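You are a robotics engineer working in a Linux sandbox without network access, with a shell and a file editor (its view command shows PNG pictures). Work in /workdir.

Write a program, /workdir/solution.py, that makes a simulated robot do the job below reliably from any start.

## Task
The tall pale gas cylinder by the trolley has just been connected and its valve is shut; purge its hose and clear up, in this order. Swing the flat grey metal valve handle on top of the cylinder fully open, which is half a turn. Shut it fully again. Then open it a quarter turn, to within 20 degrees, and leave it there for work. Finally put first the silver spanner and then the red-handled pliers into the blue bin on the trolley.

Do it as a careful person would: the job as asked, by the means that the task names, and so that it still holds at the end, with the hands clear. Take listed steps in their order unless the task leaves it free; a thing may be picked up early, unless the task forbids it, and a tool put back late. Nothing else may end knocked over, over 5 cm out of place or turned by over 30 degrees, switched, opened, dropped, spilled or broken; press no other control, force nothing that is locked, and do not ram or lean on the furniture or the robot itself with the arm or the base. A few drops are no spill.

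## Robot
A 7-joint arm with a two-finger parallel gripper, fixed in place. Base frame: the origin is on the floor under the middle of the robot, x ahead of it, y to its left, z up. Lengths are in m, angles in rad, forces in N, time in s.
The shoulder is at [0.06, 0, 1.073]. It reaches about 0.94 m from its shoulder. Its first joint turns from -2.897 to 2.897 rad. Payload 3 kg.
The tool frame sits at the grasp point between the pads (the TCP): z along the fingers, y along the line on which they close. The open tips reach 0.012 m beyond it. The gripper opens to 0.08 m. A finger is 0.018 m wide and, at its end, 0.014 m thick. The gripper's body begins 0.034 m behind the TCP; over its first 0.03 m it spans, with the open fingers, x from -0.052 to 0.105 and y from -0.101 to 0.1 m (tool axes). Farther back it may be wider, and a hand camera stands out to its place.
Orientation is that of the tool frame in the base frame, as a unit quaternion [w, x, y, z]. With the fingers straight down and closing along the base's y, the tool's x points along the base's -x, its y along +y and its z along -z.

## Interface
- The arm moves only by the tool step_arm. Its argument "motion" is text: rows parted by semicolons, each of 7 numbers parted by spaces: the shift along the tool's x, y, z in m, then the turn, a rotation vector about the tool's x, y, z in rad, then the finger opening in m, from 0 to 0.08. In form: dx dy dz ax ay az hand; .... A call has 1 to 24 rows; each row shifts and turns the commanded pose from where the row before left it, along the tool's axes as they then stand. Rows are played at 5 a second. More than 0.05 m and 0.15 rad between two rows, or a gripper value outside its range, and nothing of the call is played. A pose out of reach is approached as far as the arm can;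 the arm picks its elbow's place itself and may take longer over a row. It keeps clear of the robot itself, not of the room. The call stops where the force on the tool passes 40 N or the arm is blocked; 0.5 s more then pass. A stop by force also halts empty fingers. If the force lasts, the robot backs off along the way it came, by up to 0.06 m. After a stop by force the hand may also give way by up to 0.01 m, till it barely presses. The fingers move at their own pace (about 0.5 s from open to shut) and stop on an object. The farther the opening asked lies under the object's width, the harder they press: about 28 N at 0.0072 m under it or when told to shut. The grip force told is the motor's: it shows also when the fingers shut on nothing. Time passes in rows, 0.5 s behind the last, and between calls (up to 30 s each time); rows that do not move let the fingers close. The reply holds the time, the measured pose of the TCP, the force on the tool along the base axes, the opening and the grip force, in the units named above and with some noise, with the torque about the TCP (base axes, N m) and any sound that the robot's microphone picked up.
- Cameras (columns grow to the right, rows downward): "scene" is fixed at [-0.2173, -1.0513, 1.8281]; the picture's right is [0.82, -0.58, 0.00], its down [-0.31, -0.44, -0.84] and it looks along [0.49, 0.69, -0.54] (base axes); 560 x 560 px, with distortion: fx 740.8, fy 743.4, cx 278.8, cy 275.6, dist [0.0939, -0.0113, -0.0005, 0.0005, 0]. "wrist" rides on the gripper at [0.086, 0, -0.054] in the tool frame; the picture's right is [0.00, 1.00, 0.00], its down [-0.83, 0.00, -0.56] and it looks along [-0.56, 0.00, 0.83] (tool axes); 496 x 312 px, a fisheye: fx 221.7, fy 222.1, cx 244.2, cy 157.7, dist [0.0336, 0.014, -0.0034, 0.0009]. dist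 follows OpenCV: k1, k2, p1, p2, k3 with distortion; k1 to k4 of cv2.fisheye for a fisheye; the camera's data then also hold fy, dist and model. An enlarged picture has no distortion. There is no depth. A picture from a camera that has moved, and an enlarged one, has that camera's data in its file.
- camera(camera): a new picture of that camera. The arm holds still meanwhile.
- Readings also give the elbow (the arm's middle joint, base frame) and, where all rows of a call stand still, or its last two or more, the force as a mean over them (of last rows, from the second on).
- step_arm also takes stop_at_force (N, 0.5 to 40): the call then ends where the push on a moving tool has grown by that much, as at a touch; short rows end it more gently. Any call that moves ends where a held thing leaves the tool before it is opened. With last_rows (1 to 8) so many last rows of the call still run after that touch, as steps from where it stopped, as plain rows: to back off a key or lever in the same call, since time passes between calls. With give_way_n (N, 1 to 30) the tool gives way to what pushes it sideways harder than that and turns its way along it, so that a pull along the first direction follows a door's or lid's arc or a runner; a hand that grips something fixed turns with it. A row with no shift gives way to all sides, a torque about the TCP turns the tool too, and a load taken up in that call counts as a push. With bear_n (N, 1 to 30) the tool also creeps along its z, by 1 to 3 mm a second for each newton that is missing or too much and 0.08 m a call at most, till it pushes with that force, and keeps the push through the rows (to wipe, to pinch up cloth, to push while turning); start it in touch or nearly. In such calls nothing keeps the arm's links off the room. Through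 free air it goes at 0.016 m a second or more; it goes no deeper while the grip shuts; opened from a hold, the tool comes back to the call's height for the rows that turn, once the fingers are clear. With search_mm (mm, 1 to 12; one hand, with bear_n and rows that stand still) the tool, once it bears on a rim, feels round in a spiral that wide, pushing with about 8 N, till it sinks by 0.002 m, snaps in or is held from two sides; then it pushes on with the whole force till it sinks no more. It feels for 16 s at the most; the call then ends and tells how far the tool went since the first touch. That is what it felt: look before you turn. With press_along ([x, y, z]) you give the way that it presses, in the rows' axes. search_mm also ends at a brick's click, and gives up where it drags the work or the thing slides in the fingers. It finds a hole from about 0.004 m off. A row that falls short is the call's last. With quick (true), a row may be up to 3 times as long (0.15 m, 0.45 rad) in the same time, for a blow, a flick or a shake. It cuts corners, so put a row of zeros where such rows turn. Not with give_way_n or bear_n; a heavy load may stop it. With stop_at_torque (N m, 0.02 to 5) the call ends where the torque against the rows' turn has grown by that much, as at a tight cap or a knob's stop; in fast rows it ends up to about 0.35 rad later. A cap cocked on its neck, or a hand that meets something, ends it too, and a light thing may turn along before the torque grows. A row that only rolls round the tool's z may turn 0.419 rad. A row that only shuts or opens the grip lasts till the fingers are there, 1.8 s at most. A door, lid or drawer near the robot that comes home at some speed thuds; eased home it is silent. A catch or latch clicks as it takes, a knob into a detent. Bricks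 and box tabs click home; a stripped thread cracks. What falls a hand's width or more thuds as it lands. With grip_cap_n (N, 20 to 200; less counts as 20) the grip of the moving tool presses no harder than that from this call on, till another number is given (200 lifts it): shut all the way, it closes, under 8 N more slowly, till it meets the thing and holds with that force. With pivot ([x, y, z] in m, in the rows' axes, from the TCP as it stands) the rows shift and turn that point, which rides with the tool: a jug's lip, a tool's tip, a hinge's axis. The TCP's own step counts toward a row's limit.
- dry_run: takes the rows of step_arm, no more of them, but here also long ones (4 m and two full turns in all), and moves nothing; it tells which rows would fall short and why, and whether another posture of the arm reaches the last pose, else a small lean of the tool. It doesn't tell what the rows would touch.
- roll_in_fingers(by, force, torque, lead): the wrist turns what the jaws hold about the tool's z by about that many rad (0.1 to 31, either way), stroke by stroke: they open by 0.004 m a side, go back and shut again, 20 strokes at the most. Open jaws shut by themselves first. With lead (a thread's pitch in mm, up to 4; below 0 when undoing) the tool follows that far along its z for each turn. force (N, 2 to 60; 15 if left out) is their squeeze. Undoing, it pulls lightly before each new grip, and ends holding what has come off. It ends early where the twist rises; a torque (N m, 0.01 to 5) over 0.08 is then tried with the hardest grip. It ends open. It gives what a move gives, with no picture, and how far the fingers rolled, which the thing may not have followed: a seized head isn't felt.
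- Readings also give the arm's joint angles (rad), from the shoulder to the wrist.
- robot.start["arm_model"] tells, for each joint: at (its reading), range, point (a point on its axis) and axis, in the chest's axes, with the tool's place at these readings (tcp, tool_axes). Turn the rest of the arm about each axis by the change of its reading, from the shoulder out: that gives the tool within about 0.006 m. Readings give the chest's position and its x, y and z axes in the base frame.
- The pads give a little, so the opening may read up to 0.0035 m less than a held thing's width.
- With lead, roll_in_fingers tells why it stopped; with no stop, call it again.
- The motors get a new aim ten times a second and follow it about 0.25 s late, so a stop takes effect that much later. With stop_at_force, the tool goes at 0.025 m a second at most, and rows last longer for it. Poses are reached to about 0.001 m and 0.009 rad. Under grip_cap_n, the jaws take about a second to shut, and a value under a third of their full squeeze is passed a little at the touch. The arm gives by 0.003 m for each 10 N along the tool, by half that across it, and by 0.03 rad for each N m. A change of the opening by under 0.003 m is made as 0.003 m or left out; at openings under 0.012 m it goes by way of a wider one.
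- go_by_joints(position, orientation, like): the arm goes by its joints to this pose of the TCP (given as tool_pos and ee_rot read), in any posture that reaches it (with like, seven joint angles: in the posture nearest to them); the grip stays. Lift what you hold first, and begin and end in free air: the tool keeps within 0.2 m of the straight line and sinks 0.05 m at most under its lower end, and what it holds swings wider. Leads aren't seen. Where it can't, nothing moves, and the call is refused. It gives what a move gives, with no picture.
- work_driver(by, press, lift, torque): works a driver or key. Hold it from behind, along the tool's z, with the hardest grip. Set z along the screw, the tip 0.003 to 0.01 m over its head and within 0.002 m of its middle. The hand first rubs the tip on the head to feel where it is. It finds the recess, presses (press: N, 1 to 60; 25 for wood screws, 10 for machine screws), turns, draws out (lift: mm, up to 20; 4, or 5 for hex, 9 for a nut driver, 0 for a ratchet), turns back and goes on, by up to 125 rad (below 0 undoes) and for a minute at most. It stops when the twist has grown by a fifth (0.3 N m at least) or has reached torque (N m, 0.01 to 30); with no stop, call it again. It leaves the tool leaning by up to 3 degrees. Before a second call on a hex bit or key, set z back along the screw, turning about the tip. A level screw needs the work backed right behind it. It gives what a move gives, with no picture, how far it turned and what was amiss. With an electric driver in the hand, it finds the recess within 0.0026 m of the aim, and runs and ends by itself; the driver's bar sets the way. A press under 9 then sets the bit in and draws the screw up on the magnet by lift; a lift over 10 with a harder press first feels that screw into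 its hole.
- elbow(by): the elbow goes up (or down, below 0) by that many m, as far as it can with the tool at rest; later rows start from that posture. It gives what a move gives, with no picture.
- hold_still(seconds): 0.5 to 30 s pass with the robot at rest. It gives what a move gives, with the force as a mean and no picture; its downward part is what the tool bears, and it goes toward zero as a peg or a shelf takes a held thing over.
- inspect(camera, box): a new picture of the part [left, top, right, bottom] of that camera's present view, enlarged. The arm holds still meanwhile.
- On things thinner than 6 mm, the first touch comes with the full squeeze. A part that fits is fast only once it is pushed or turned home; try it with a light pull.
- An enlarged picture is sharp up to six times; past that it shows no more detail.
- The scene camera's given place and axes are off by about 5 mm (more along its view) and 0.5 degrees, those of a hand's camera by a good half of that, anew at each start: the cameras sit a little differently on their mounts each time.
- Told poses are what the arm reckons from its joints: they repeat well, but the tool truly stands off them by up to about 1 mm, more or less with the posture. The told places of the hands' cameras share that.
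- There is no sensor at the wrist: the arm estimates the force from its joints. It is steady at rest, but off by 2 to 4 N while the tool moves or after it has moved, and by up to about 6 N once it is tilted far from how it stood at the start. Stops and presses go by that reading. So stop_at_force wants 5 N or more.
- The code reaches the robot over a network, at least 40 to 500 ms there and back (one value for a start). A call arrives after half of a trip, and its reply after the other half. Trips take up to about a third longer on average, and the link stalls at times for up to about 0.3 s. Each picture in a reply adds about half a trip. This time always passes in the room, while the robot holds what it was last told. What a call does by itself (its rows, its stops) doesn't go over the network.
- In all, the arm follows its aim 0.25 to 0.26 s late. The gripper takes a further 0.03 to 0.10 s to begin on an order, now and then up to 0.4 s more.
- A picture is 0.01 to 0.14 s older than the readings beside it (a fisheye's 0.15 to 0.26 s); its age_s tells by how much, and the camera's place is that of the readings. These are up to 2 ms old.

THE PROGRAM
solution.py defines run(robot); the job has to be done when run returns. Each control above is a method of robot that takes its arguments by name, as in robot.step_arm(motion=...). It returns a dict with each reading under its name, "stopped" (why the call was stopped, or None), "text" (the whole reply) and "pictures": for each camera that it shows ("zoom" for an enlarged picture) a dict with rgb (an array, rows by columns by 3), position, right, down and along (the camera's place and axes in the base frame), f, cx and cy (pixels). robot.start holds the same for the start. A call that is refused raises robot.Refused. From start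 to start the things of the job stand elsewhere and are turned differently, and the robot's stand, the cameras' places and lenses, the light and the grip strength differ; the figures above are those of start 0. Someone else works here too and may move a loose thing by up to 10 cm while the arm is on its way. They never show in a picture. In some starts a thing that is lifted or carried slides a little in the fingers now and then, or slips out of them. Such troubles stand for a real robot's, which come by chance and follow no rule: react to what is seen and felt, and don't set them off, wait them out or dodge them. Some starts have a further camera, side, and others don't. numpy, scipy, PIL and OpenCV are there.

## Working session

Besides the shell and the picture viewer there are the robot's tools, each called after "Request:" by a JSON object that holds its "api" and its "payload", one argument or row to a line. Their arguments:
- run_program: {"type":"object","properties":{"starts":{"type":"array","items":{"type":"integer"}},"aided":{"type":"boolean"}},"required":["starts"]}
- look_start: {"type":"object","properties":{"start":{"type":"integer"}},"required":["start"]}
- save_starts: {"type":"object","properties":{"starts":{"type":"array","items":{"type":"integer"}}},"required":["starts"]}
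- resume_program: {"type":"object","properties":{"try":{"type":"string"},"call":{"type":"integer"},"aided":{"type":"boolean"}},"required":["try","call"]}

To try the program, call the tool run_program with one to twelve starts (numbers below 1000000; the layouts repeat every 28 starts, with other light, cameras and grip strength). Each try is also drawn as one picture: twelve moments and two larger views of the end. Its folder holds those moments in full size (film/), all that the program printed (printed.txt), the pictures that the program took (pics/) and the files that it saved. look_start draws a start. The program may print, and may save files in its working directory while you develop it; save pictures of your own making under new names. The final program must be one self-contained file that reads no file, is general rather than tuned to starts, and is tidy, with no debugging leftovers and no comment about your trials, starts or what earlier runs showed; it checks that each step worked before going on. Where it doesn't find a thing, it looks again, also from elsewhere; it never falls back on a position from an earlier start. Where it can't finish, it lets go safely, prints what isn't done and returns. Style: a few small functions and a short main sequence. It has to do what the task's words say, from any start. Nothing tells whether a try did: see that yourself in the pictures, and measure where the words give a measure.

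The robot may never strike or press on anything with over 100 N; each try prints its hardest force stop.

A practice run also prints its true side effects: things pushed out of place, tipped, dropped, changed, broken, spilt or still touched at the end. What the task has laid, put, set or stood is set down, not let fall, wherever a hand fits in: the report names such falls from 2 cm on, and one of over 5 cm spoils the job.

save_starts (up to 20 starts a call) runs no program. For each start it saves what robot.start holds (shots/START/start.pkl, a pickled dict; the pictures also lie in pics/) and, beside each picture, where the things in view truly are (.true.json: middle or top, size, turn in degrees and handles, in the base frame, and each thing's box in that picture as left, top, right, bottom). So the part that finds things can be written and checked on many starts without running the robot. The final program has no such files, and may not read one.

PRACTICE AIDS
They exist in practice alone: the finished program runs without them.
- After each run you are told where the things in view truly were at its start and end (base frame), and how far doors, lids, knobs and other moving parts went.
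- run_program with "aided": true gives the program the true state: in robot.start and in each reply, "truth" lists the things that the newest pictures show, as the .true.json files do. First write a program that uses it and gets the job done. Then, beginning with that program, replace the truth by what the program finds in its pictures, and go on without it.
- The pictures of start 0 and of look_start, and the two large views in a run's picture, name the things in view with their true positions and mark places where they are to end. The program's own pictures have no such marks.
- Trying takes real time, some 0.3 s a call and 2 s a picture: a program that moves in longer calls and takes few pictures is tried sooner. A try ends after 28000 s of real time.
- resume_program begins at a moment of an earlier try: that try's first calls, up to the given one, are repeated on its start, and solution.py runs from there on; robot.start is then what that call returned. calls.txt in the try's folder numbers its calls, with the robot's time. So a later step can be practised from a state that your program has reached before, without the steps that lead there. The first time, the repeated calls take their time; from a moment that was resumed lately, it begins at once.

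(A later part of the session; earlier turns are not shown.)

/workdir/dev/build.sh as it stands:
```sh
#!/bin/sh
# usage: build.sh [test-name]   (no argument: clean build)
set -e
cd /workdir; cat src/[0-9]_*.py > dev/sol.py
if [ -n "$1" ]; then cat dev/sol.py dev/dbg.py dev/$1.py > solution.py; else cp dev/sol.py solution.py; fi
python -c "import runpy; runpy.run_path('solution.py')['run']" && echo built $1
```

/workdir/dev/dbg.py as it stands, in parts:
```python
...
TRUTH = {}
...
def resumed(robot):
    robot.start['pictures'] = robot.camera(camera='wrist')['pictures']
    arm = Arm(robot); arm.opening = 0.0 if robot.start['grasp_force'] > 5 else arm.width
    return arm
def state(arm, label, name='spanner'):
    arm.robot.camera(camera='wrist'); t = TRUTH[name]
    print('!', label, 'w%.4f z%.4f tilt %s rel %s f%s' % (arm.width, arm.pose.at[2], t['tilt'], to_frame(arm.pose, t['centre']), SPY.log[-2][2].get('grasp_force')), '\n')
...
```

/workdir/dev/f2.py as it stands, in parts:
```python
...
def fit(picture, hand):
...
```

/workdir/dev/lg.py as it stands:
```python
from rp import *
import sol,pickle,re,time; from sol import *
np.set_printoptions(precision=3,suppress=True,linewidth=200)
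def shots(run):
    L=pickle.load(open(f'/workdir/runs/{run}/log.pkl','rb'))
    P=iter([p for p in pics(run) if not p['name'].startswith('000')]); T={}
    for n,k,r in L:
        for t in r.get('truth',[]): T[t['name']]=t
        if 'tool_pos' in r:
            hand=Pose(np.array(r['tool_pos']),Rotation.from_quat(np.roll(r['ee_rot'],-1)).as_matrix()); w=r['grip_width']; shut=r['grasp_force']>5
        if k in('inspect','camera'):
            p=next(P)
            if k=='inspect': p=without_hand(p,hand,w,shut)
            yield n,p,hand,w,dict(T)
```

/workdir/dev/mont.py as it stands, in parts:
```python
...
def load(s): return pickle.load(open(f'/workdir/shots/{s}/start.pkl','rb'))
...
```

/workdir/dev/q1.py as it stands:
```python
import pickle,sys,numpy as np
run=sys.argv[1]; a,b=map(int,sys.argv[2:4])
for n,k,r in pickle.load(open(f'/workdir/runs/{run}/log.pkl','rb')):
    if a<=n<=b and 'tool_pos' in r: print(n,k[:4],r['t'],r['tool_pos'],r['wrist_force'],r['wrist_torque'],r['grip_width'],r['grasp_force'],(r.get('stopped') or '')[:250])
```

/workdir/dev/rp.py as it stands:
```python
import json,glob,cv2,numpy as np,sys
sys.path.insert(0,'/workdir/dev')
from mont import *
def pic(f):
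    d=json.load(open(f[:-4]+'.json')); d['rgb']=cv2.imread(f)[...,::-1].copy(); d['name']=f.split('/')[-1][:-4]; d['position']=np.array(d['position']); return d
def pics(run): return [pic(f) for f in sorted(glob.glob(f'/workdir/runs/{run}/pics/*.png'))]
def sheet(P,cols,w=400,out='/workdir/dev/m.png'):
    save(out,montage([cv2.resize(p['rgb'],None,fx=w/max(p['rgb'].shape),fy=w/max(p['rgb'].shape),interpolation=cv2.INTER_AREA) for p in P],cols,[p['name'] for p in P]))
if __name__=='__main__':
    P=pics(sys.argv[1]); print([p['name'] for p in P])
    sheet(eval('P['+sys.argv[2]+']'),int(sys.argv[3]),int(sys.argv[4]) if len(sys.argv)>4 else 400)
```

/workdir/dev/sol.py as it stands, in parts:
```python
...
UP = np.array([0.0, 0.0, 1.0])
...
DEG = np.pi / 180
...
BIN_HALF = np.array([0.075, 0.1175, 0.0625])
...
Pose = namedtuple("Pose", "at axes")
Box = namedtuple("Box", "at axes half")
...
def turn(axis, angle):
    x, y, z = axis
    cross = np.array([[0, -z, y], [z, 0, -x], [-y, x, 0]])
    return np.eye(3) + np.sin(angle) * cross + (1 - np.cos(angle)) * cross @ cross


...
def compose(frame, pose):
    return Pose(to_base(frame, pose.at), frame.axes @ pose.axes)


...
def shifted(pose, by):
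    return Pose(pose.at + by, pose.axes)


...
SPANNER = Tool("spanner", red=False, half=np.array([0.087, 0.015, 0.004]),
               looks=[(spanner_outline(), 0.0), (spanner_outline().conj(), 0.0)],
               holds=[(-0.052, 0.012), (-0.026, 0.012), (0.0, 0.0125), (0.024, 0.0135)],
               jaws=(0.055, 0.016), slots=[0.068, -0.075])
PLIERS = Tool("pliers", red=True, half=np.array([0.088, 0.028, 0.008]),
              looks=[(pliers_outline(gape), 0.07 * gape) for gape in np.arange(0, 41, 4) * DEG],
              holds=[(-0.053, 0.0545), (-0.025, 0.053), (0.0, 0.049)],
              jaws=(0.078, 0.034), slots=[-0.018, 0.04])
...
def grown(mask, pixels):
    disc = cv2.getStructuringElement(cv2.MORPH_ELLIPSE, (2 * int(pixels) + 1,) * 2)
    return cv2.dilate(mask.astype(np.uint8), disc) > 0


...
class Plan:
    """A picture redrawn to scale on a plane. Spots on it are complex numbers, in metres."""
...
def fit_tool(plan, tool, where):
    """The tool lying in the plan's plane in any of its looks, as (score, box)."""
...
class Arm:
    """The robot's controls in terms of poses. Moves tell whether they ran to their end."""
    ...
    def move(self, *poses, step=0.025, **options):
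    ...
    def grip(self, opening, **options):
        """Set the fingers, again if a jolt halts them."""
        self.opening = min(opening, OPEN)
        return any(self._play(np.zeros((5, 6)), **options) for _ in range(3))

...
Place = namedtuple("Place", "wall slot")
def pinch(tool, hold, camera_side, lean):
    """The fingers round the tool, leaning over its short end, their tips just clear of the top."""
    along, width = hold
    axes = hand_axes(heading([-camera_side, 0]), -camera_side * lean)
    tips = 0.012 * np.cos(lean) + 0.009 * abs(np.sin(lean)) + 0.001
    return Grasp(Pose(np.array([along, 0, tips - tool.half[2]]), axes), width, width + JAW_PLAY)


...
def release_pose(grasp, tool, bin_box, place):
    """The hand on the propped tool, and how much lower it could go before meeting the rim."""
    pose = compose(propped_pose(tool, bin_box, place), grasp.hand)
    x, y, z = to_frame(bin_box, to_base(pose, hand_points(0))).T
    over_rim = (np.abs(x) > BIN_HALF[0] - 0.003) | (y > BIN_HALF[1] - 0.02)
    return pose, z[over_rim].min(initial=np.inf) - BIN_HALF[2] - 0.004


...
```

```bash
cd /workdir/dev; cat > f4.py <<'E'
from lg import *
from f2 import fit
from multiprocessing import Pool
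def job(run):
    txt=open(f'/workdir/runs/{run}/log.txt').read()
    want={int(m[0]):(m[1],np.array(m[3].split(),float)) for m in re.findall(r'fit_tool #(\d+) (\w+) ([\d.]+) \[([^\]]*)\]',txt)}
    off=None;out=[]
    for n,p,hand,w,T in shots(run):
        if off is None:
            sc,eye,_=fit(p,hand); off=(eye-p['position'])@hand.axes
        q={**p,'position':p['position']+hand.axes@off}
        if n in want and hand.at[2]<1.02:
            name=want[n][0]; out.append((run,n,name,hand,w,want[n][1],T[name],q))
    return out
if __name__=='__main__':
    R=sum(Pool(2).map(job,['026_start%d'%s for s in (56,58,60,61,62,63,64,67,68,69,70)]+['029_start%d'%s for s in range(71,77)]),[])
    pickle.dump(R,open('close.pkl','wb')); print(len(R))
E
python f4.py; cat > f5.py <<'E'
from lg import *
from multiprocessing import Pool
def job(a):
    run,n,name,hand,w,near,t,q=a
    tool=PLIERS if name=='pliers' else SPANNER
    pl=Plan(q,near,.13,.0008); pl.edges*=~grown(pl.blue,3); s,b=fit_tool(pl,tool._replace(looks=tool.looks[:2]),np.abs(pl.spots)<.03)
    ax=turn(UP,t['yaw']*DEG)
    return run,n,name,hand.at[2]>.95,np.sign(hand.axes[:,0]@ax[:,0]),w>.01,s,((b.at-t['centre'])@ax)[:2]*1000
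if __name__=='__main__':
    R=Pool(2).map(job,[a for a in pickle.load(open('close.pkl','rb')) if a[6]['tilt']<20])
    for name in('spanner','pliers'):
      for side in(1,-1):
        for hi in(1,0):
            r=[x for x in R if x[2]==name and x[3]==hi and x[4]==side and x[5]]
            if r:
                e=np.array([x[7] for x in r]); print(name,side,hi,len(r),e.mean(0),e.std(0),[(x[0][-2:],x[1],round(x[6],2),round(x[7][0])) for x in r if abs(x[7][0]-e[:,0].mean())>3.5])
E
time python f5.py
```

```text
140
spanner 1 1 8 [ 0.845 -0.709] [1.564 1.366] []
spanner 1 0 7 [ 0.513 -0.402] [1.129 0.999] []
spanner -1 1 24 [ 0.458 -0.858] [1.891 0.724] [('76', 167, np.float64(0.54), 4)]
spanner -1 0 23 [ 1.473 -1.391] [3.253 2.264] [('58', 208, np.float64(0.23), -10), ('70', 158, np.float64(0.68), -2), ('76', 170, np.float64(0.51), 7)]
pliers 1 1 3 [3.182 7.036] [1.054 0.633] []
pliers 1 0 3 [0.522 7.049] [0.956 0.449] []
pliers -1 1 23 [0.387 8.1  ] [1.296 1.441] []
pliers -1 0 23 [1.809 8.247] [2.    1.455] [('64', 357, np.float64(0.52), -2)]
real	1m11.257s
user	2m15.242s
sys	0m0.302s
```

```bash
cd /workdir; for r in runs/026* runs/029* runs/025*; do echo $r $(python -c "
import pickle;print(max(r.get('grasp_force',0) for n,k,r in pickle.load(open('$r/log.pkl','rb'))))") $(grep -E "inhand.*w0.05" $r/log.txt | sed 's/inhand//; s/foot.*//' | tr -s ' '); done; wc -l runs/031_start73/calls.txt; sed -n '600,603p' runs/031_start73/calls.txt | cut -c1-120
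```

```text
runs/026_start10 29.8
runs/026_start56 38.5 #211 w0.0541 z1.039 tilt 1 rel [-0.052 -0.007 0.018] #224 w0.0541 z0.962 tilt 43 rel [-0.052 -0.007 0.018]
runs/026_start58 38.7 #323 w0.0547 z1.039 tilt 1 rel [-0.05 -0.006 0.004] #336 w0.0547 z0.969 tilt 44 rel [-0.05 -0.006 0.005]
runs/026_start60 37.6 #309 w0.0543 z1.038 tilt 1 rel [-0.047 -0.007 0.018] #322 w0.0543 z0.962 tilt 47 rel [-0.046 -0.007 0.022]
runs/026_start61 42.5 #246 w0.0544 z1.038 tilt 1 rel [-0.052 -0.01 0.018] #259 w0.0544 z0.960 tilt 43 rel [-0.052 -0.01 0.019]
runs/026_start62 21.7 #299 w0.0546 z1.038 tilt 1 rel [-0.048 -0.006 0.017] #312 w0.0546 z0.961 tilt 43 rel [-0.048 -0.007 0.017]
runs/026_start63 24.7 #285 w0.0547 z1.039 tilt 1 rel [-0.046 -0.007 0.017] #298 w0.0547 z0.963 tilt 43 rel [-0.045 -0.007 0.017]
runs/026_start64 38.9 #365 w0.0540 z1.039 tilt 1 rel [-0.05 -0.007 0.027] #377 w0.0543 z0.969 tilt 48 rel [-0.048 -0.008 0.032]
runs/026_start67 41.5 #215 w0.0545 z1.040 tilt 1 rel [-0.043 -0.007 0.023] #228 w0.0542 z0.962 tilt 48 rel [-0.041 -0.007 0.028]
runs/026_start68 23.7 #303 w0.0546 z1.039 tilt 1 rel [-0.043 -0.009 0.024] #316 w0.0546 z0.961 tilt 42 rel [-0.043 -0.008 0.024]
runs/026_start69 32.7 #334 w0.0546 z1.039 tilt 1 rel [-0.043 -0.008 0.017] #346 w0.0542 z0.968 tilt 52 rel [-0.041 -0.008 0.025]
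runs/026_start70 44.5 #252 w0.0545 z1.039 tilt 1 rel [-0.042 -0.006 0.016] #265 w0.0545 z0.961 tilt 43 rel [-0.042 -0.007 0.015]
runs/029_start71 22.6 #224 w0.0540 z1.040 tilt 2 rel [0.026 0.008 0.007] #232 w0.0540 z0.863 tilt 0 rel [0.026 0.008 0.006] #234 w0.0540 z0.863 tilt 0 rel [0.026 0.008 0.006] #261 w0.0544 z1.039 tilt 1 rel [-0.03 -0.007 0.014] #274 w0.0544 z0.950 tilt 48 rel [-0.029 -0.007 0.017]
runs/029_start72 37.5 #215 w0.0546 z1.039 tilt 1 rel [-0.055 -0.006 0.006] #293 w0.0542 z1.038 tilt 1 rel [-0.051 -0.008 0.017] #307 w0.0542 z0.958 tilt 42 rel [-0.051 -0.008 0.016]
runs/029_start73 22.5
runs/029_start74 28.4
runs/029_start75 27.6 #233 w0.0548 z1.038 tilt 0 rel [-0.051 -0.009 0.021] #246 w0.0546 z0.956 tilt 41 rel [-0.053 -0.011 0.017]
runs/029_start76 30.8 #218 w0.0546 z1.039 tilt 1 rel [-0.045 -0.009 0.018] #232 w0.0546 z0.961 tilt 45 rel [-0.045 -0.008 0.021]
runs/025_start18 34.4 #100 w0.0544 z1.038 tilt 1 rel [-0.047 -0.009 0.018] #113 w0.0544 z0.961 tilt 43 rel [-0.047 -0.009 0.018]
runs/025_start21 34.4 #160 w0.0548 z1.039 tilt 1 rel [-0.043 -0.009 0.017] #173 w0.0548 z0.960 tilt 44 rel [-0.044 -0.01 0.016]
runs/025_start24 42.5 #126 w0.0543 z1.039 tilt 1 rel [-0.046 -0.007 0.018] #139 w0.0543 z0.964 tilt 43 rel [-0.046 -0.009 0.018]
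runs/025_start8 28.4 #95 w0.0546 z1.040 tilt 1 rel [-0.042 -0.008 0.025] #108 w0.0546 z0.961 tilt 44 rel [-0.043 -0.009 0.025]
763 runs/031_start73/calls.txt
600 1172.3 s hold_still
601 1172.5 s inspect
602 1173.7 s go_by_joints
603 1174.8 s hold_still
```

```bash
cd /workdir/dev; python q1.py 031_start73 250 262; cat > t5.py <<'E'
@debug
def run(robot):
    arm = resumed(robot); base = arm.pose; t = TRUTH['pliers']; along = turn(UP, t['yaw'] * DEG)[:, 0]
    def trial(label):
        arm.move(shifted(arm.pose, 0.02 * UP), step=0.015); arm.grip(0.0); state(arm, label, 'pliers')
        arm.move(shifted(arm.pose, -0.02 * UP), step=0.005); arm.grip(0.07)
    trial('as is')
    for d in (0, 0.003, 0.006, 0.009, 0.012, 0.016, 0.02, -0.003, -0.006):
        arm.move(shifted(base, d * along)); arm.grip(0.0); trial(d)
E
./build.sh t5
```

```text
250 step 1207.7 [0.4247, 0.1846, 0.9138] [-1.5, -0.8, -0.4] [0.06, -0.13, 0.31] 0.077 0.0 
251 hold 1208.8 [0.4247, 0.1847, 0.9141] [-1.5, -0.8, -0.3] [0.05, -0.13, 0.31] 0.077 0.3 
253 step 1213.0 [0.4245, 0.185, 0.8988] [-1.3, -0.9, -0.2] [0.1, -0.14, 0.17] 0.077 0.0 
254 step 1218.5 [0.4253, 0.1848, 0.8641] [-0.6, -1.3, 0.0] [0.14, -0.11, 0.17] 0.077 0.0 
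255 step 1219.8 [0.4257, 0.1854, 0.8625] [-1.0, -1.4, 4.8] [0.06, -0.06, 0.15] 0.077 0.0 
256 step 1220.7 [0.4257, 0.1854, 0.8625] [-0.9, -1.4, 4.6] [0.06, -0.06, 0.15] 0.077 0.2 
257 step 1221.6 [0.4257, 0.1854, 0.8625] [-0.9, -1.4, 4.7] [0.06, -0.06, 0.13] 0.077 0.0 
258 step 1222.5 [0.4259, 0.1856, 0.8625] [-0.5, -1.2, 2.4] [0.03, -0.02, 0.15] 0.077 0.1 
259 step 1223.3 [0.425, 0.185, 0.8629] [-1.4, -2.1, -0.1] [0.21, -0.27, 0.09] 0.077 0.1 
260 step 1225.2 [0.4254, 0.1854, 0.8626] [-1.2, -0.6, -0.7] [0.02, -0.24, 0.08] 0.0555 21.9 
261 step 1228.1 [0.4254, 0.1849, 1.0209] [-0.4, 0.5, -0.9] [-0.12, -0.05, 0.05] 0.0 17.0 stopped in row 11: the held thing left the tool; the commanded pose is now the measured one
built t5
```

Request:
{"api": "resume_program", "payload": {
  "try": "031_start73",
  "call": 624,
  "aided": true
}}

```text
start 73: the program ran to its end; ended at 1323 s after 89 calls; force stops 1, the hardest at 40 N; side effects: none; picture: runs/032_start73/film.png
truly, at the start (base frame, m): gas cylinder valve middle [0.668, -0.456, 1.391], turned to 0.0 degrees (shut 0.0, open 180.0); spanner middle [0.687, 0.159, 0.853], turned -65.0 degrees; parts bin middle [0.477, 0.496, 0.911], turned -3.0 degrees; pliers middle [0.451, 0.136, 0.857], turned -60.0 degrees
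truly, at the end (base frame, m): gas cylinder valve middle [0.668, -0.456, 1.391], turned to 89.0 degrees (shut 0.0, open 180.0); spanner middle [0.468, 0.568, 0.914], turned 177.0 degrees; parts bin middle [0.466, 0.498, 0.911], turned 0.0 degrees; pliers middle [0.448, 0.132, 0.857], turned -60.0 degrees; tape measure middle [0.719, 0.323, 0.882], turned 135.0 degrees; braked steel trolley middle [0.52, 0.421, 0.424], turned -135.0 degrees
truly, parts that move: gas cylinder valve turns from 0 (shut) to 180 (open) degrees: 0 at the start, 0 to 89 on the way, 89 at the end
! as is w0.0551 z0.8823 tilt 9 rel [-0.052 -0.004  0.027] f21.8 ; ! 0 w0.0548 z0.8824 tilt 9 rel [-0.052 -0.005  0.027] f22.3 ; ! 0.003 w0.0548 z0.8824 tilt 1 rel [-0.051 -0.006  0.017] f21.6 ; ! 0.006 w0.0548 z0.8822 tilt 1 rel [-0.048 -0.006  0.017] f21.9 ; ! 0.009 w0.0548 z0.8827 tilt 1 rel [-0.046 -0.006  0.017] f21.3 ; ! 0.012 w0.0548 z0.8825 tilt 10 rel [-0.039 -0.006  0.024] f21.4 ; ! 0.016 w0.0544 z0.8828 tilt 1 rel [-0.038 -0.007  0.014] f22.1 ; ! 0.02 w0.0544 z0.8825 tilt 1 rel [-0.035 -0.007  0.014] f22.4 ; ! -0.003 w0.0548 z0.8820 tilt 1 rel [-0.057 -0.006  0.018] f22.1 ; ! -0.006 w0.0548 z0.8824 tilt 9 rel [-0.059 -0.006  0.029] f21.6
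```

```bash
cd /workdir/dev; python - <<'E'
from lg import *
S=list(shots('032_start73'))
sel=[(n,p,T['pliers']['tilt']) for n,p,h,w,T in S if h.at[2]>.88]
A=[sel[1][1],sel[5][1]]; print([(a,c) for a,b,c in sel])
for run in ('026_start61','026_start58','026_start68'):
    A+=[p for n,p,h,w,T in shots(run) if 'wrist' in p['name'] and .01<w<.02 and h.at[2]>1.0][:1]
A+=[p for n,p,h,w,T in shots('026_start64') if 'wrist' in p['name'] and .05<w<.06 and h.at[2]>1.0][:1]
sheet(A,3,496)
E
```

```text
Traceback (most recent call last):
  File "<stdin>", line 2, in <module>
  File "/workdir/dev/lg.py", line 14, in shots
    yield n,p,hand,w,dict(T)
              ^^^^
UnboundLocalError: cannot access local variable 'hand' where it is not associated with a value
```

View /workdir/dev/m.png

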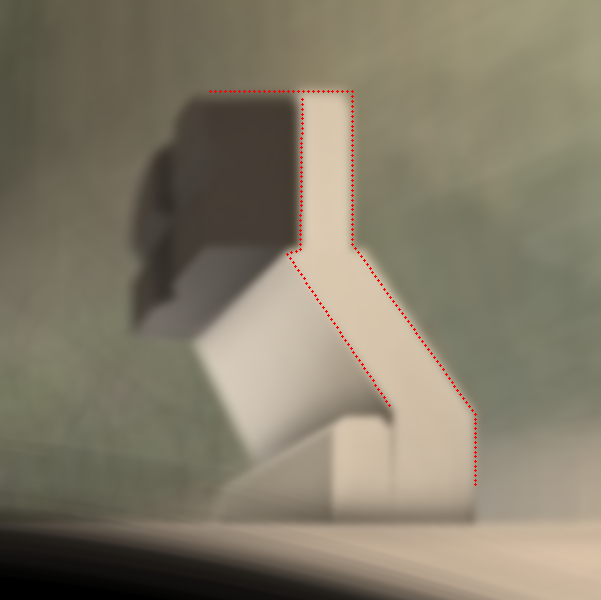

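```bash
cd /workdir/dev; sed -i 's/; T={}$/; T={}; hand=Pose(np.zeros(3),np.eye(3)); w=0; shut=False/' lg.py; python - <<'E'
from lg import *
S=list(shots('032_start73'))
sel=[(n,p,T['pliers']['tilt']) for n,p,h,w,T in S if h.at[2]>.88]
A=[sel[1][1],sel[3][1]]; print([(a,c) for a,b,c in sel])
for run in ('026_start61','026_start58','026_start68'):
    A+=[p for n,p,h,w,T in shots(run) if 'wrist' in p['name'] and .01<w<.02 and h.at[2]>1.0][-1:]
A+=[p for n,p,h,w,T in shots('026_start64') if 'wrist' in p['name'] and .05<w<.06 and h.at[2]>1.0][:1]
sheet(A,3,496)
E
```

```text
[(3, 9), (5, 9), (12, 9), (14, 9), (21, 1), (23, 1), (30, 1), (32, 1), (39, 1), (41, 1), (48, 1), (50, 10), (57, 1), (59, 1), (66, 1), (68, 1), (75, 1), (77, 1), (84, 9), (86, 9)]
```

View /workdir/dev/m.png

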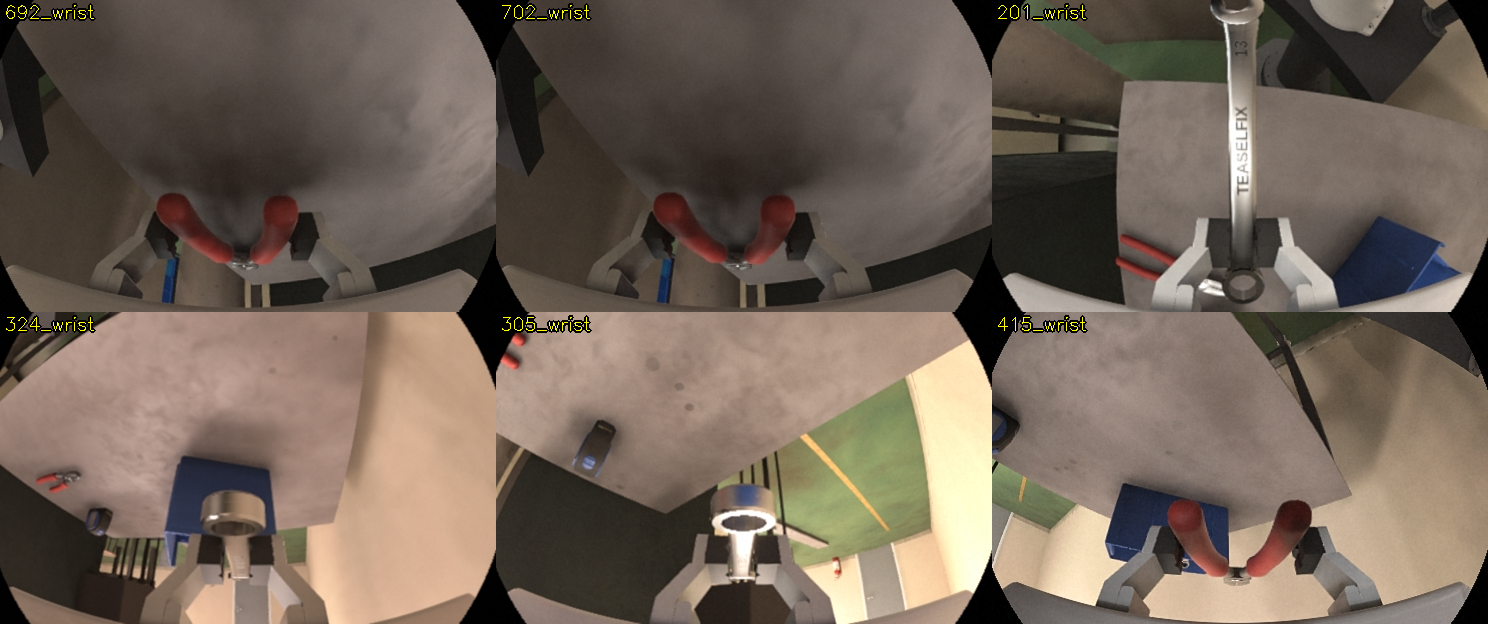

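```bash
cd /workdir/dev; python - <<'E'
import sol; from sol import *
b=Box(np.array([0,0,BIN_HALF[2]]),np.eye(3),BIN_HALF)
for slope in (44,47):
  sol.PROP_SLOPE=slope*DEG
  for tool in (SPANNER,PLIERS):
    for slot in tool.slots:
      for h in (-.053,-.047,-.041,-.035):
        print(slope,tool.name,slot,h,[round(1000*release_pose(pinch(tool,(h,.05),s,l*DEG),tool,b,Place(1,slot))[1]) for s,l in ((1,12),(1,20),(1,0),(-1,32),(-1,22))])
E
```

```text
44 spanner 0.068 -0.053 [1, 6, -8, 12, -9]
44 spanner 0.068 -0.047 [-3, 2, -12, 8, -13]
44 spanner 0.068 -0.041 [-7, -2, -16, 4, -17]
44 spanner 0.068 -0.035 [-12, -6, -20, 0, -21]Traceback (most recent call last):
  File "<stdin>", line 8, in <module>
OverflowError: cannot convert float infinity to integer
```

```bash
cd /workdir/dev; python - <<'E'
import sol; from sol import *
b=Box(np.array([0,0,BIN_HALF[2]]),np.eye(3),BIN_HALF)
for slope in (44,47):
  sol.PROP_SLOPE=slope*DEG
  for tool in (SPANNER,PLIERS):
    for slot in tool.slots:
      print(slope,tool.name,slot,[(h,[int(min(99,1000*release_pose(pinch(tool,(h,.05),s,l*DEG),tool,b,Place(1,slot))[1])) for s,l in ((1,12),(1,20),(1,0),(-1,32),(-1,22))]) for h in (-.053,-.047,-.038)])
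E
```

```text
44 spanner 0.068 [(-0.053, [0, 6, -7, 12, -8]), (-0.047, [-3, 1, -12, 7, -13]), (-0.038, [-9, -4, -18, 1, -19])]
44 spanner -0.075 [(-0.053, [74, 67, 99, 12, -8]), (-0.047, [79, 63, 99, 7, -13]), (-0.038, [15, 57, -4, 1, -19])]
44 pliers -0.018 [(-0.053, [75, 60, 94, 12, -8]), (-0.047, [71, 56, 99, 8, -12]), (-0.038, [74, 57, 99, 2, -18])]
44 pliers 0.04 [(-0.053, [1, 6, -7, 12, -8]), (-0.047, [-2, 2, -11, 8, -12]), (-0.038, [-8, -3, -17, 2, -18])]
47 spanner 0.068 [(-0.053, [3, 9, -5, 10, -10]), (-0.047, [0, 4, -9, 6, -14]), (-0.038, [-7, -1, -16, 0, -21])]
47 spanner -0.075 [(-0.053, [91, 75, 5, 10, -10]), (-0.047, [22, 70, 1, 6, -14]), (-0.038, [15, 28, -5, 0, -21])]
47 pliers -0.018 [(-0.053, [82, 76, 99, 11, -9]), (-0.047, [88, 71, 99, 7, -14]), (-0.038, [16, 65, -4, 0, -20])]
47 pliers 0.04 [(-0.053, [4, 9, -4, 11, -9]), (-0.047, [0, 5, -8, 7, -14]), (-0.038, [-6, -1, -15, 0, -20])]
```

```bash
cd /workdir/dev; cat > t5.py <<'E'
Arm.grip = _grip
@debug
def run(robot):
    arm = resumed(robot); name='pliers'; tool=PLIERS
    def lying():
        arm.robot.camera(camera='wrist'); t = TRUTH[name]; ax = turn(UP, t['yaw'] * DEG)
        return Pose(np.array([*t['centre'][:2], .857]) + 0.0072 * ax[:, 1], ax)
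    arm.grip(0.075)
    for lean in (12,):
      for h in np.arange(-0.056, -0.019, 0.004):
        out = []
        pose = compose(lying(), pinch(tool, (h, .054), 1, lean * DEG).hand)
        arm.move(shifted(pose, -0.0005 * UP))
        for under in (0.054, 0.0045, 0.003, 0.002):
            arm.grip(0.054 - under if not out else w - under + 0.0007); w = arm.width if not out else w; f = SPY.log[-1][2]['grasp_force']
            arm.move(shifted(arm.pose, 0.015 * UP), step=0.015); arm.robot.hold_still(seconds=1.5); arm.robot.camera(camera='wrist')
            tilt = TRUTH[name]['tilt']; out.append((f, tilt))
            arm.move(shifted(pose, -0.0005 * UP), step=0.005); arm.grip(0.07)
            if tilt > 4: break
        print('!', lean, '%.3f' % h, w, out, '\n')
E
./build.sh t5
```

```text
built t5
```

Request:
{"api": "resume_program", "payload": {
  "try": "031_start73",
  "call": 624,
  "aided": true
}}

```text
start 73: the program ran to its end; ended at 1396 s after 130 calls; force stops 0; side effects: none; picture: runs/033_start73/film.png
truly, at the start (base frame, m): gas cylinder valve middle [0.668, -0.456, 1.391], turned to 0.0 degrees (shut 0.0, open 180.0); spanner middle [0.687, 0.159, 0.853], turned -65.0 degrees; parts bin middle [0.477, 0.496, 0.911], turned -3.0 degrees; pliers middle [0.451, 0.136, 0.857], turned -60.0 degrees
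truly, at the end (base frame, m): gas cylinder valve middle [0.668, -0.456, 1.391], turned to 89.0 degrees (shut 0.0, open 180.0); spanner middle [0.468, 0.568, 0.914], turned 177.0 degrees; parts bin middle [0.466, 0.498, 0.911], turned 0.0 degrees; pliers middle [0.451, 0.138, 0.857], turned -54.0 degrees; tape measure middle [0.719, 0.323, 0.882], turned 135.0 degrees; braked steel trolley middle [0.52, 0.421, 0.424], turned -135.0 degrees
truly, parts that move: gas cylinder valve turns from 0 (shut) to 180 (open) degrees: 0 at the start, 0 to 89 on the way, 89 at the end
! 12 -0.056 0.0548 [(22.1, 0), (10.9, 7)] ; ! 12 -0.052 0.0548 [(21.6, 1), (10.8, 7)] ; ! 12 -0.048 0.0548 [(21.8, 7)] ; ! 12 -0.044 0.0548 [(22.3, 3), (10.8, 8)] ; ! 12 -0.040 0.0544 [(21.8, 1), (10.7, 8)] ; ! 12 -0.036 0.0544 [(21.9, 1), (10.5, 8)] ; ! 12 -0.032 0.054 [(22.7, 1), (11.3, 8)] ; ! 12 -0.028 0.054 [(22.3, 8)] ; ! 12 -0.024 0.0533 [(22.0, 1), (10.9, 9)] ; ! 12 -0.020 0.0529 [(22.2, 1), (10.6, 6)]
```

```bash
cd /workdir/dev; cat > t5.py <<'E'
Arm.grip = _grip
@debug
def run(robot):
    arm = resumed(robot); name='pliers'; tool=PLIERS
    def lying():
        arm.robot.camera(camera='wrist'); t = TRUTH[name]; ax = turn(UP, t['yaw'] * DEG)
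        return Pose(np.array([*t['centre'][:2], .857]) + 0.0072 * ax[:, 1], ax)
    arm.grip(0.075)
    for lean, dz in ((12, 0), (0, 0), (20, 0), (6, 0), (12, 0.002), (0, 0.002)):
      line_ = []
      for h in np.arange(-0.06, -0.019, 0.004):
        out = []
        pose = shifted(compose(lying(), pinch(tool, (h, .054), 1, lean * DEG).hand), (dz - 0.0005) * UP)
        arm.move(pose)
        for under in (0.054, 0.006):
            arm.grip(0.054 - under if not out else w - under + 0.0007); w = arm.width if not out else w; f = SPY.log[-1][2]['grasp_force']
            arm.move(shifted(arm.pose, 0.015 * UP), step=0.015); arm.robot.hold_still(seconds=1.5); arm.robot.camera(camera='wrist')
            tilt = TRUTH[name]['tilt']; out.append(tilt)
            arm.move(pose, step=0.005); arm.grip(0.07)
            if tilt > 4: break
        line_.append('%d:%s' % (round(-1000 * h), '/'.join(map(str, out))))
      print('!', lean, dz, f, *line_, '\n')
E
./build.sh t5
```

```text
built t5
```

Request:
{"api": "resume_program", "payload": {
  "try": "031_start73",
  "call": 624,
  "aided": true
}}

```text
start 73: the program ran to its end; ended at 2386 s after 870 calls; force stops 4, the hardest at 40 N; side effects: none; picture: runs/034_start73/film.png
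truly, at the start (base frame, m): gas cylinder valve middle [0.668, -0.456, 1.391], turned to 0.0 degrees (shut 0.0, open 180.0); spanner middle [0.687, 0.159, 0.853], turned -65.0 degrees; parts bin middle [0.477, 0.496, 0.911], turned -3.0 degrees; pliers middle [0.451, 0.136, 0.857], turned -60.0 degrees
truly, at the end (base frame, m): gas cylinder valve middle [0.668, -0.456, 1.391], turned to 89.0 degrees (shut 0.0, open 180.0); spanner middle [0.468, 0.568, 0.914], turned 177.0 degrees; parts bin middle [0.466, 0.498, 0.911], turned 0.0 degrees; pliers middle [0.445, 0.14, 0.857], turned -51.0 degrees; tape measure middle [0.719, 0.323, 0.882], turned 135.0 degrees; braked steel trolley middle [0.52, 0.421, 0.424], turned -135.0 degrees
truly, parts that move: gas cylinder valve turns from 0 (shut) to 180 (open) degrees: 0 at the start, 0 to 89 on the way, 89 at the end
! 12 0 17.4 60:0/1 56:1/1 52:1/1 48:7 44:7 40:1/7 36:0/8 32:1/8 28:1/8 24:1/2 20:1/1 ; ! 0 0 13.2 60:1/7 56:1/7 52:1/1 48:1/7 44:5 40:1/6 36:1/8 32:0/8 28:1/8 24:1/8 20:1/9 ; stop! 309 stopped in row 1: the force on the tool passed its limit at 40 N (the  [0.4228, 0.1854, 0.8638] [-1.6, -1.8, -3.2]; stop! 310 stopped in row 1: the force on the tool passed its limit at 40 N (the  [0.4228, 0.1856, 0.8637] [0.4, 0.6, -0.1]; ! 20 0 13.2 60:1/1 56:1/1 52:7 48:7 44:1/7 40:1/8 36:1/8 32:1/8 28:1/8 24:1/1 20:1/1 ; stop! 508 stopped in row 1: the force on the tool passed its limit at 40 N (the  [0.435, 0.1727, 0.8621] [-0.5, -1.1, 0.5]; stop! 551 stopped in row 1: the force on the tool passed its limit at 40 N (the  [0.441, 0.1661, 0.8619] [-1.1, -0.2, -0.3]; ! 6 0 13.1 60:1/1 56:1/7 52:7 48:1/7 44:1/7 40:1/0 36:1/0 32:1/4 28:1/8 24:1/9 20:1/6 ; ! 12 0.002 12.5 60:1/1 56:1/1 52:1/1 48:0/1 44:1/7 40:1/3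 36:0/8 32:1/8 28:8 24:1/9 20:1/9 ; ! 0 0.002 13.3 60:1/7 56:1/1 52:1/0 48:1/1 44:7 40:1/3 36:1/7 32:1/8 28:8 24:9 20:1/9
```

```bash
cd /workdir/dev; python - <<'E'
s=open('t5.py').read()
s=s.replace("for lean, dz in ((12, 0), (0, 0), (20, 0), (6, 0), (12, 0.002), (0, 0.002)):","A = np.arange(-0.072, -0.047, 0.004); B = np.arange(-0.02, 0.0125, 0.004)\n    for lean, dz, H in ((12, 0.001, A), (12, 0.003, A), (20, 0.001, A), (32, 0.001, A), (0, 0.001, A), (0, 0.001, B), (-12, 0.001, B)):")
s=s.replace("for h in np.arange(-0.06, -0.019, 0.004):","for h in H:")
s=s.replace("(h, .054), 1, lean","(h, .054), 1, min(lean, 27)")
s=s.replace("'%d:%s' % (round(-1000 * h),","'%d(%.1f):%s' % (round(-1000 * h), w * 1000,").replace("(0.054, 0.006)","(0.054, 0.0055)")
open('t5.py','w').write(s)
E
./build.sh t5
```

```text
built t5
```

Request:
{"api": "resume_program", "payload": {
  "try": "031_start73",
  "call": 624,
  "aided": true
}}

```text
start 73: the program ran to its end; ended at 2162 s after 702 calls; force stops 0; side effects: none; picture: runs/035_start73/film.png
truly, at the start (base frame, m): gas cylinder valve middle [0.668, -0.456, 1.391], turned to 0.0 degrees (shut 0.0, open 180.0); spanner middle [0.687, 0.159, 0.853], turned -65.0 degrees; parts bin middle [0.477, 0.496, 0.911], turned -3.0 degrees; pliers middle [0.451, 0.136, 0.857], turned -60.0 degrees
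truly, at the end (base frame, m): gas cylinder valve middle [0.668, -0.456, 1.391], turned to 89.0 degrees (shut 0.0, open 180.0); spanner middle [0.468, 0.568, 0.914], turned 177.0 degrees; parts bin middle [0.466, 0.498, 0.911], turned 0.0 degrees; pliers middle [0.46, 0.133, 0.857], turned -51.0 degrees; tape measure middle [0.719, 0.323, 0.882], turned 135.0 degrees; braked steel trolley middle [0.52, 0.421, 0.424], turned -135.0 degrees
truly, parts that move: gas cylinder valve turns from 0 (shut) to 180 (open) degrees: 0 at the start, 0 to 89 on the way, 89 at the end
! 12 0.001 13.2 72(54.0):0/6 68(54.0):1/6 64(54.4):1/5 60(54.4):1/0 56(54.4):1/1 52(54.4):1/1 48(54.4):1/7 ; ! 12 0.003 12.9 72(54.4):7 68(54.4):7 64(54.4):7 60(54.4):1/7 56(54.0):1/1 52(54.0):1/1 48(54.4):1/1 ; ! 20 0.001 22.3 72(54.0):3/6 68(54.0):1/6 64(54.4):1/6 60(54.4):1/6 56(54.4):1/1 52(54.4):1/1 48(54.8):7 ; ! 32 0.001 13.3 72(54.0):2/6 68(54.4):1/7 64(54.4):1/7 60(54.4):0/7 56(54.4):1/1 52(54.4):1/1 48(54.8):1/7 ; ! 0 0.001 12.9 72(54.4):6 68(54.4):3/7 64(54.4):1/7 60(54.4):1/7 56(54.4):1/7 52(54.8):0/5 48(54.4):1/7 ; ! 0 0.001 12.6 20(52.9):1/9 16(52.5):1/6 12(51.8):1/1 8(51.1):1/1 4(50.0):1/1 0(49.2):1/1 -4(48.5):1/1 -8(48.1):1/1 -12(47.4):1/1 ; ! -12 0.001 12.7 20(52.9):8 16(52.5):8 12(51.8):1/9 8(51.1):1/1 4(50.3):1/1 0(49.2):1/1 -4(48.5):1/1 -8(47.7):1/1 -12(47.4):1/5
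```

```bash
cd /workdir/dev; cat > t5.py <<'E'
Arm.grip = _grip
@debug
def run(robot):
    arm = resumed(robot); name='spanner'; tool=SPANNER
    def lying():
        arm.robot.camera(camera='wrist'); t = TRUTH[name]; ax = turn(UP, t['yaw'] * DEG)
        return Pose(np.array([*t['centre'][:2], .853]) - 0.0007 * ax[:, 1], ax)
    arm.grip(0.034)
    A = np.arange(-0.060, -0.039, 0.003)
    for lean, dz, side, H in ((12, -0.0005, 0, A), (20, -0.0005, 0, A), (27, -0.0005, 0, A), (0, -0.0005, 0, A), (12, 0.001, 0, A), (12, -0.0005, 0.006, A[2:6])):
      line_ = []
      for h in H:
        out = []
        pose = shifted(compose(lying(), pinch(tool, (h, .012), 1, lean * DEG).hand), (dz - 0.0005) * UP)
        pose = shifted(pose, side * pose.axes[:, 1])
        arm.move(pose)
        for under in (0.054, 0.005):
            arm.grip(0 if not out else w - under + 0.0007); w = arm.width if not out else w; f = SPY.log[-1][2]['grasp_force']
            arm.move(shifted(arm.pose, 0.015 * UP), step=0.015); arm.robot.hold_still(seconds=1.5); arm.robot.camera(camera='wrist')
            tilt = TRUTH[name]['tilt']; out.append(tilt)
            arm.move(pose, step=0.005); arm.grip(0.03)
            if tilt > 4: break
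        line_.append('%d(%.1f):%s' % (round(-1000 * h), w * 1000, '/'.join(map(str, out))))
      print('!', lean, dz, side, f, *line_, '\n')
E
./build.sh t5
```

```text
built t5
```

Request:
{"api": "resume_program", "payload": {
  "try": "029_start73",
  "call": 193,
  "aided": true
}}

```text
start 73: the program ran to its end; ended at 927 s after 459 calls; force stops 1, the hardest at 40 N; side effects: none; picture: runs/036_start73/film.png
truly, at the start (base frame, m): gas cylinder valve middle [0.668, -0.456, 1.391], turned to 0.0 degrees (shut 0.0, open 180.0); spanner middle [0.687, 0.159, 0.853], turned -65.0 degrees; parts bin middle [0.477, 0.496, 0.911], turned -3.0 degrees; pliers middle [0.451, 0.136, 0.857], turned -60.0 degrees
truly, at the end (base frame, m): gas cylinder valve middle [0.668, -0.456, 1.391], turned to 89.0 degrees (shut 0.0, open 180.0); spanner middle [0.712, 0.179, 0.852], turned -39.0 degrees; parts bin middle [0.477, 0.496, 0.911], turned -3.0 degrees; pliers middle [0.451, 0.136, 0.857], turned -60.0 degrees; tape measure middle [0.721, 0.324, 0.882], turned 138.0 degrees; braked steel trolley middle [0.52, 0.421, 0.424], turned -135.0 degrees
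truly, parts that move: gas cylinder valve turns from 0 (shut) to 180 (open) degrees: 0 at the start, 0 to 180 on the way, 89 at the end
! 12 -0.0005 0 12.3 60(14.1):6 57(13.7):7 54(12.9):7 51(12.6):1/7 48(11.8):1/0 45(11.8):1/1 42(11.8):1/1 ; ! 20 -0.0005 0 12.3 60(14.1):7 57(13.3):7 54(12.6):3/7 51(12.2):1/1 48(11.8):1/1 45(11.8):1/1 42(11.8):1/1 ; ! 27 -0.0005 0 12.4 60(14.1):7 57(13.3):7 54(12.6):8 51(12.2):1/1 48(11.8):1/1 45(12.2):1/1 42(12.2):1/1 ; stop! 289 stopped in row 1: the force on the tool passed its limit at 40 N (the  [0.6586, 0.1941, 0.8635] [0.0, -0.7, 0.9]; ! 0 -0.0005 0 12.2 60(14.4):7 57(14.1):7 54(13.3):7 51(12.6):1/8 48(12.6):2/1 45(11.8):1/1 42(11.8):1/1 ; ! 12 0.001 0 12.5 60(14.4):7 57(13.3):7 54(12.6):7 51(12.2):1/1 48(11.8):1/1 45(11.8):1/1 42(11.8):1/1 ; ! 12 -0.0005 0.006 12.8 54(12.9):8 51(12.2):1/1 48(12.2):1/1 45(11.8):1/1
```

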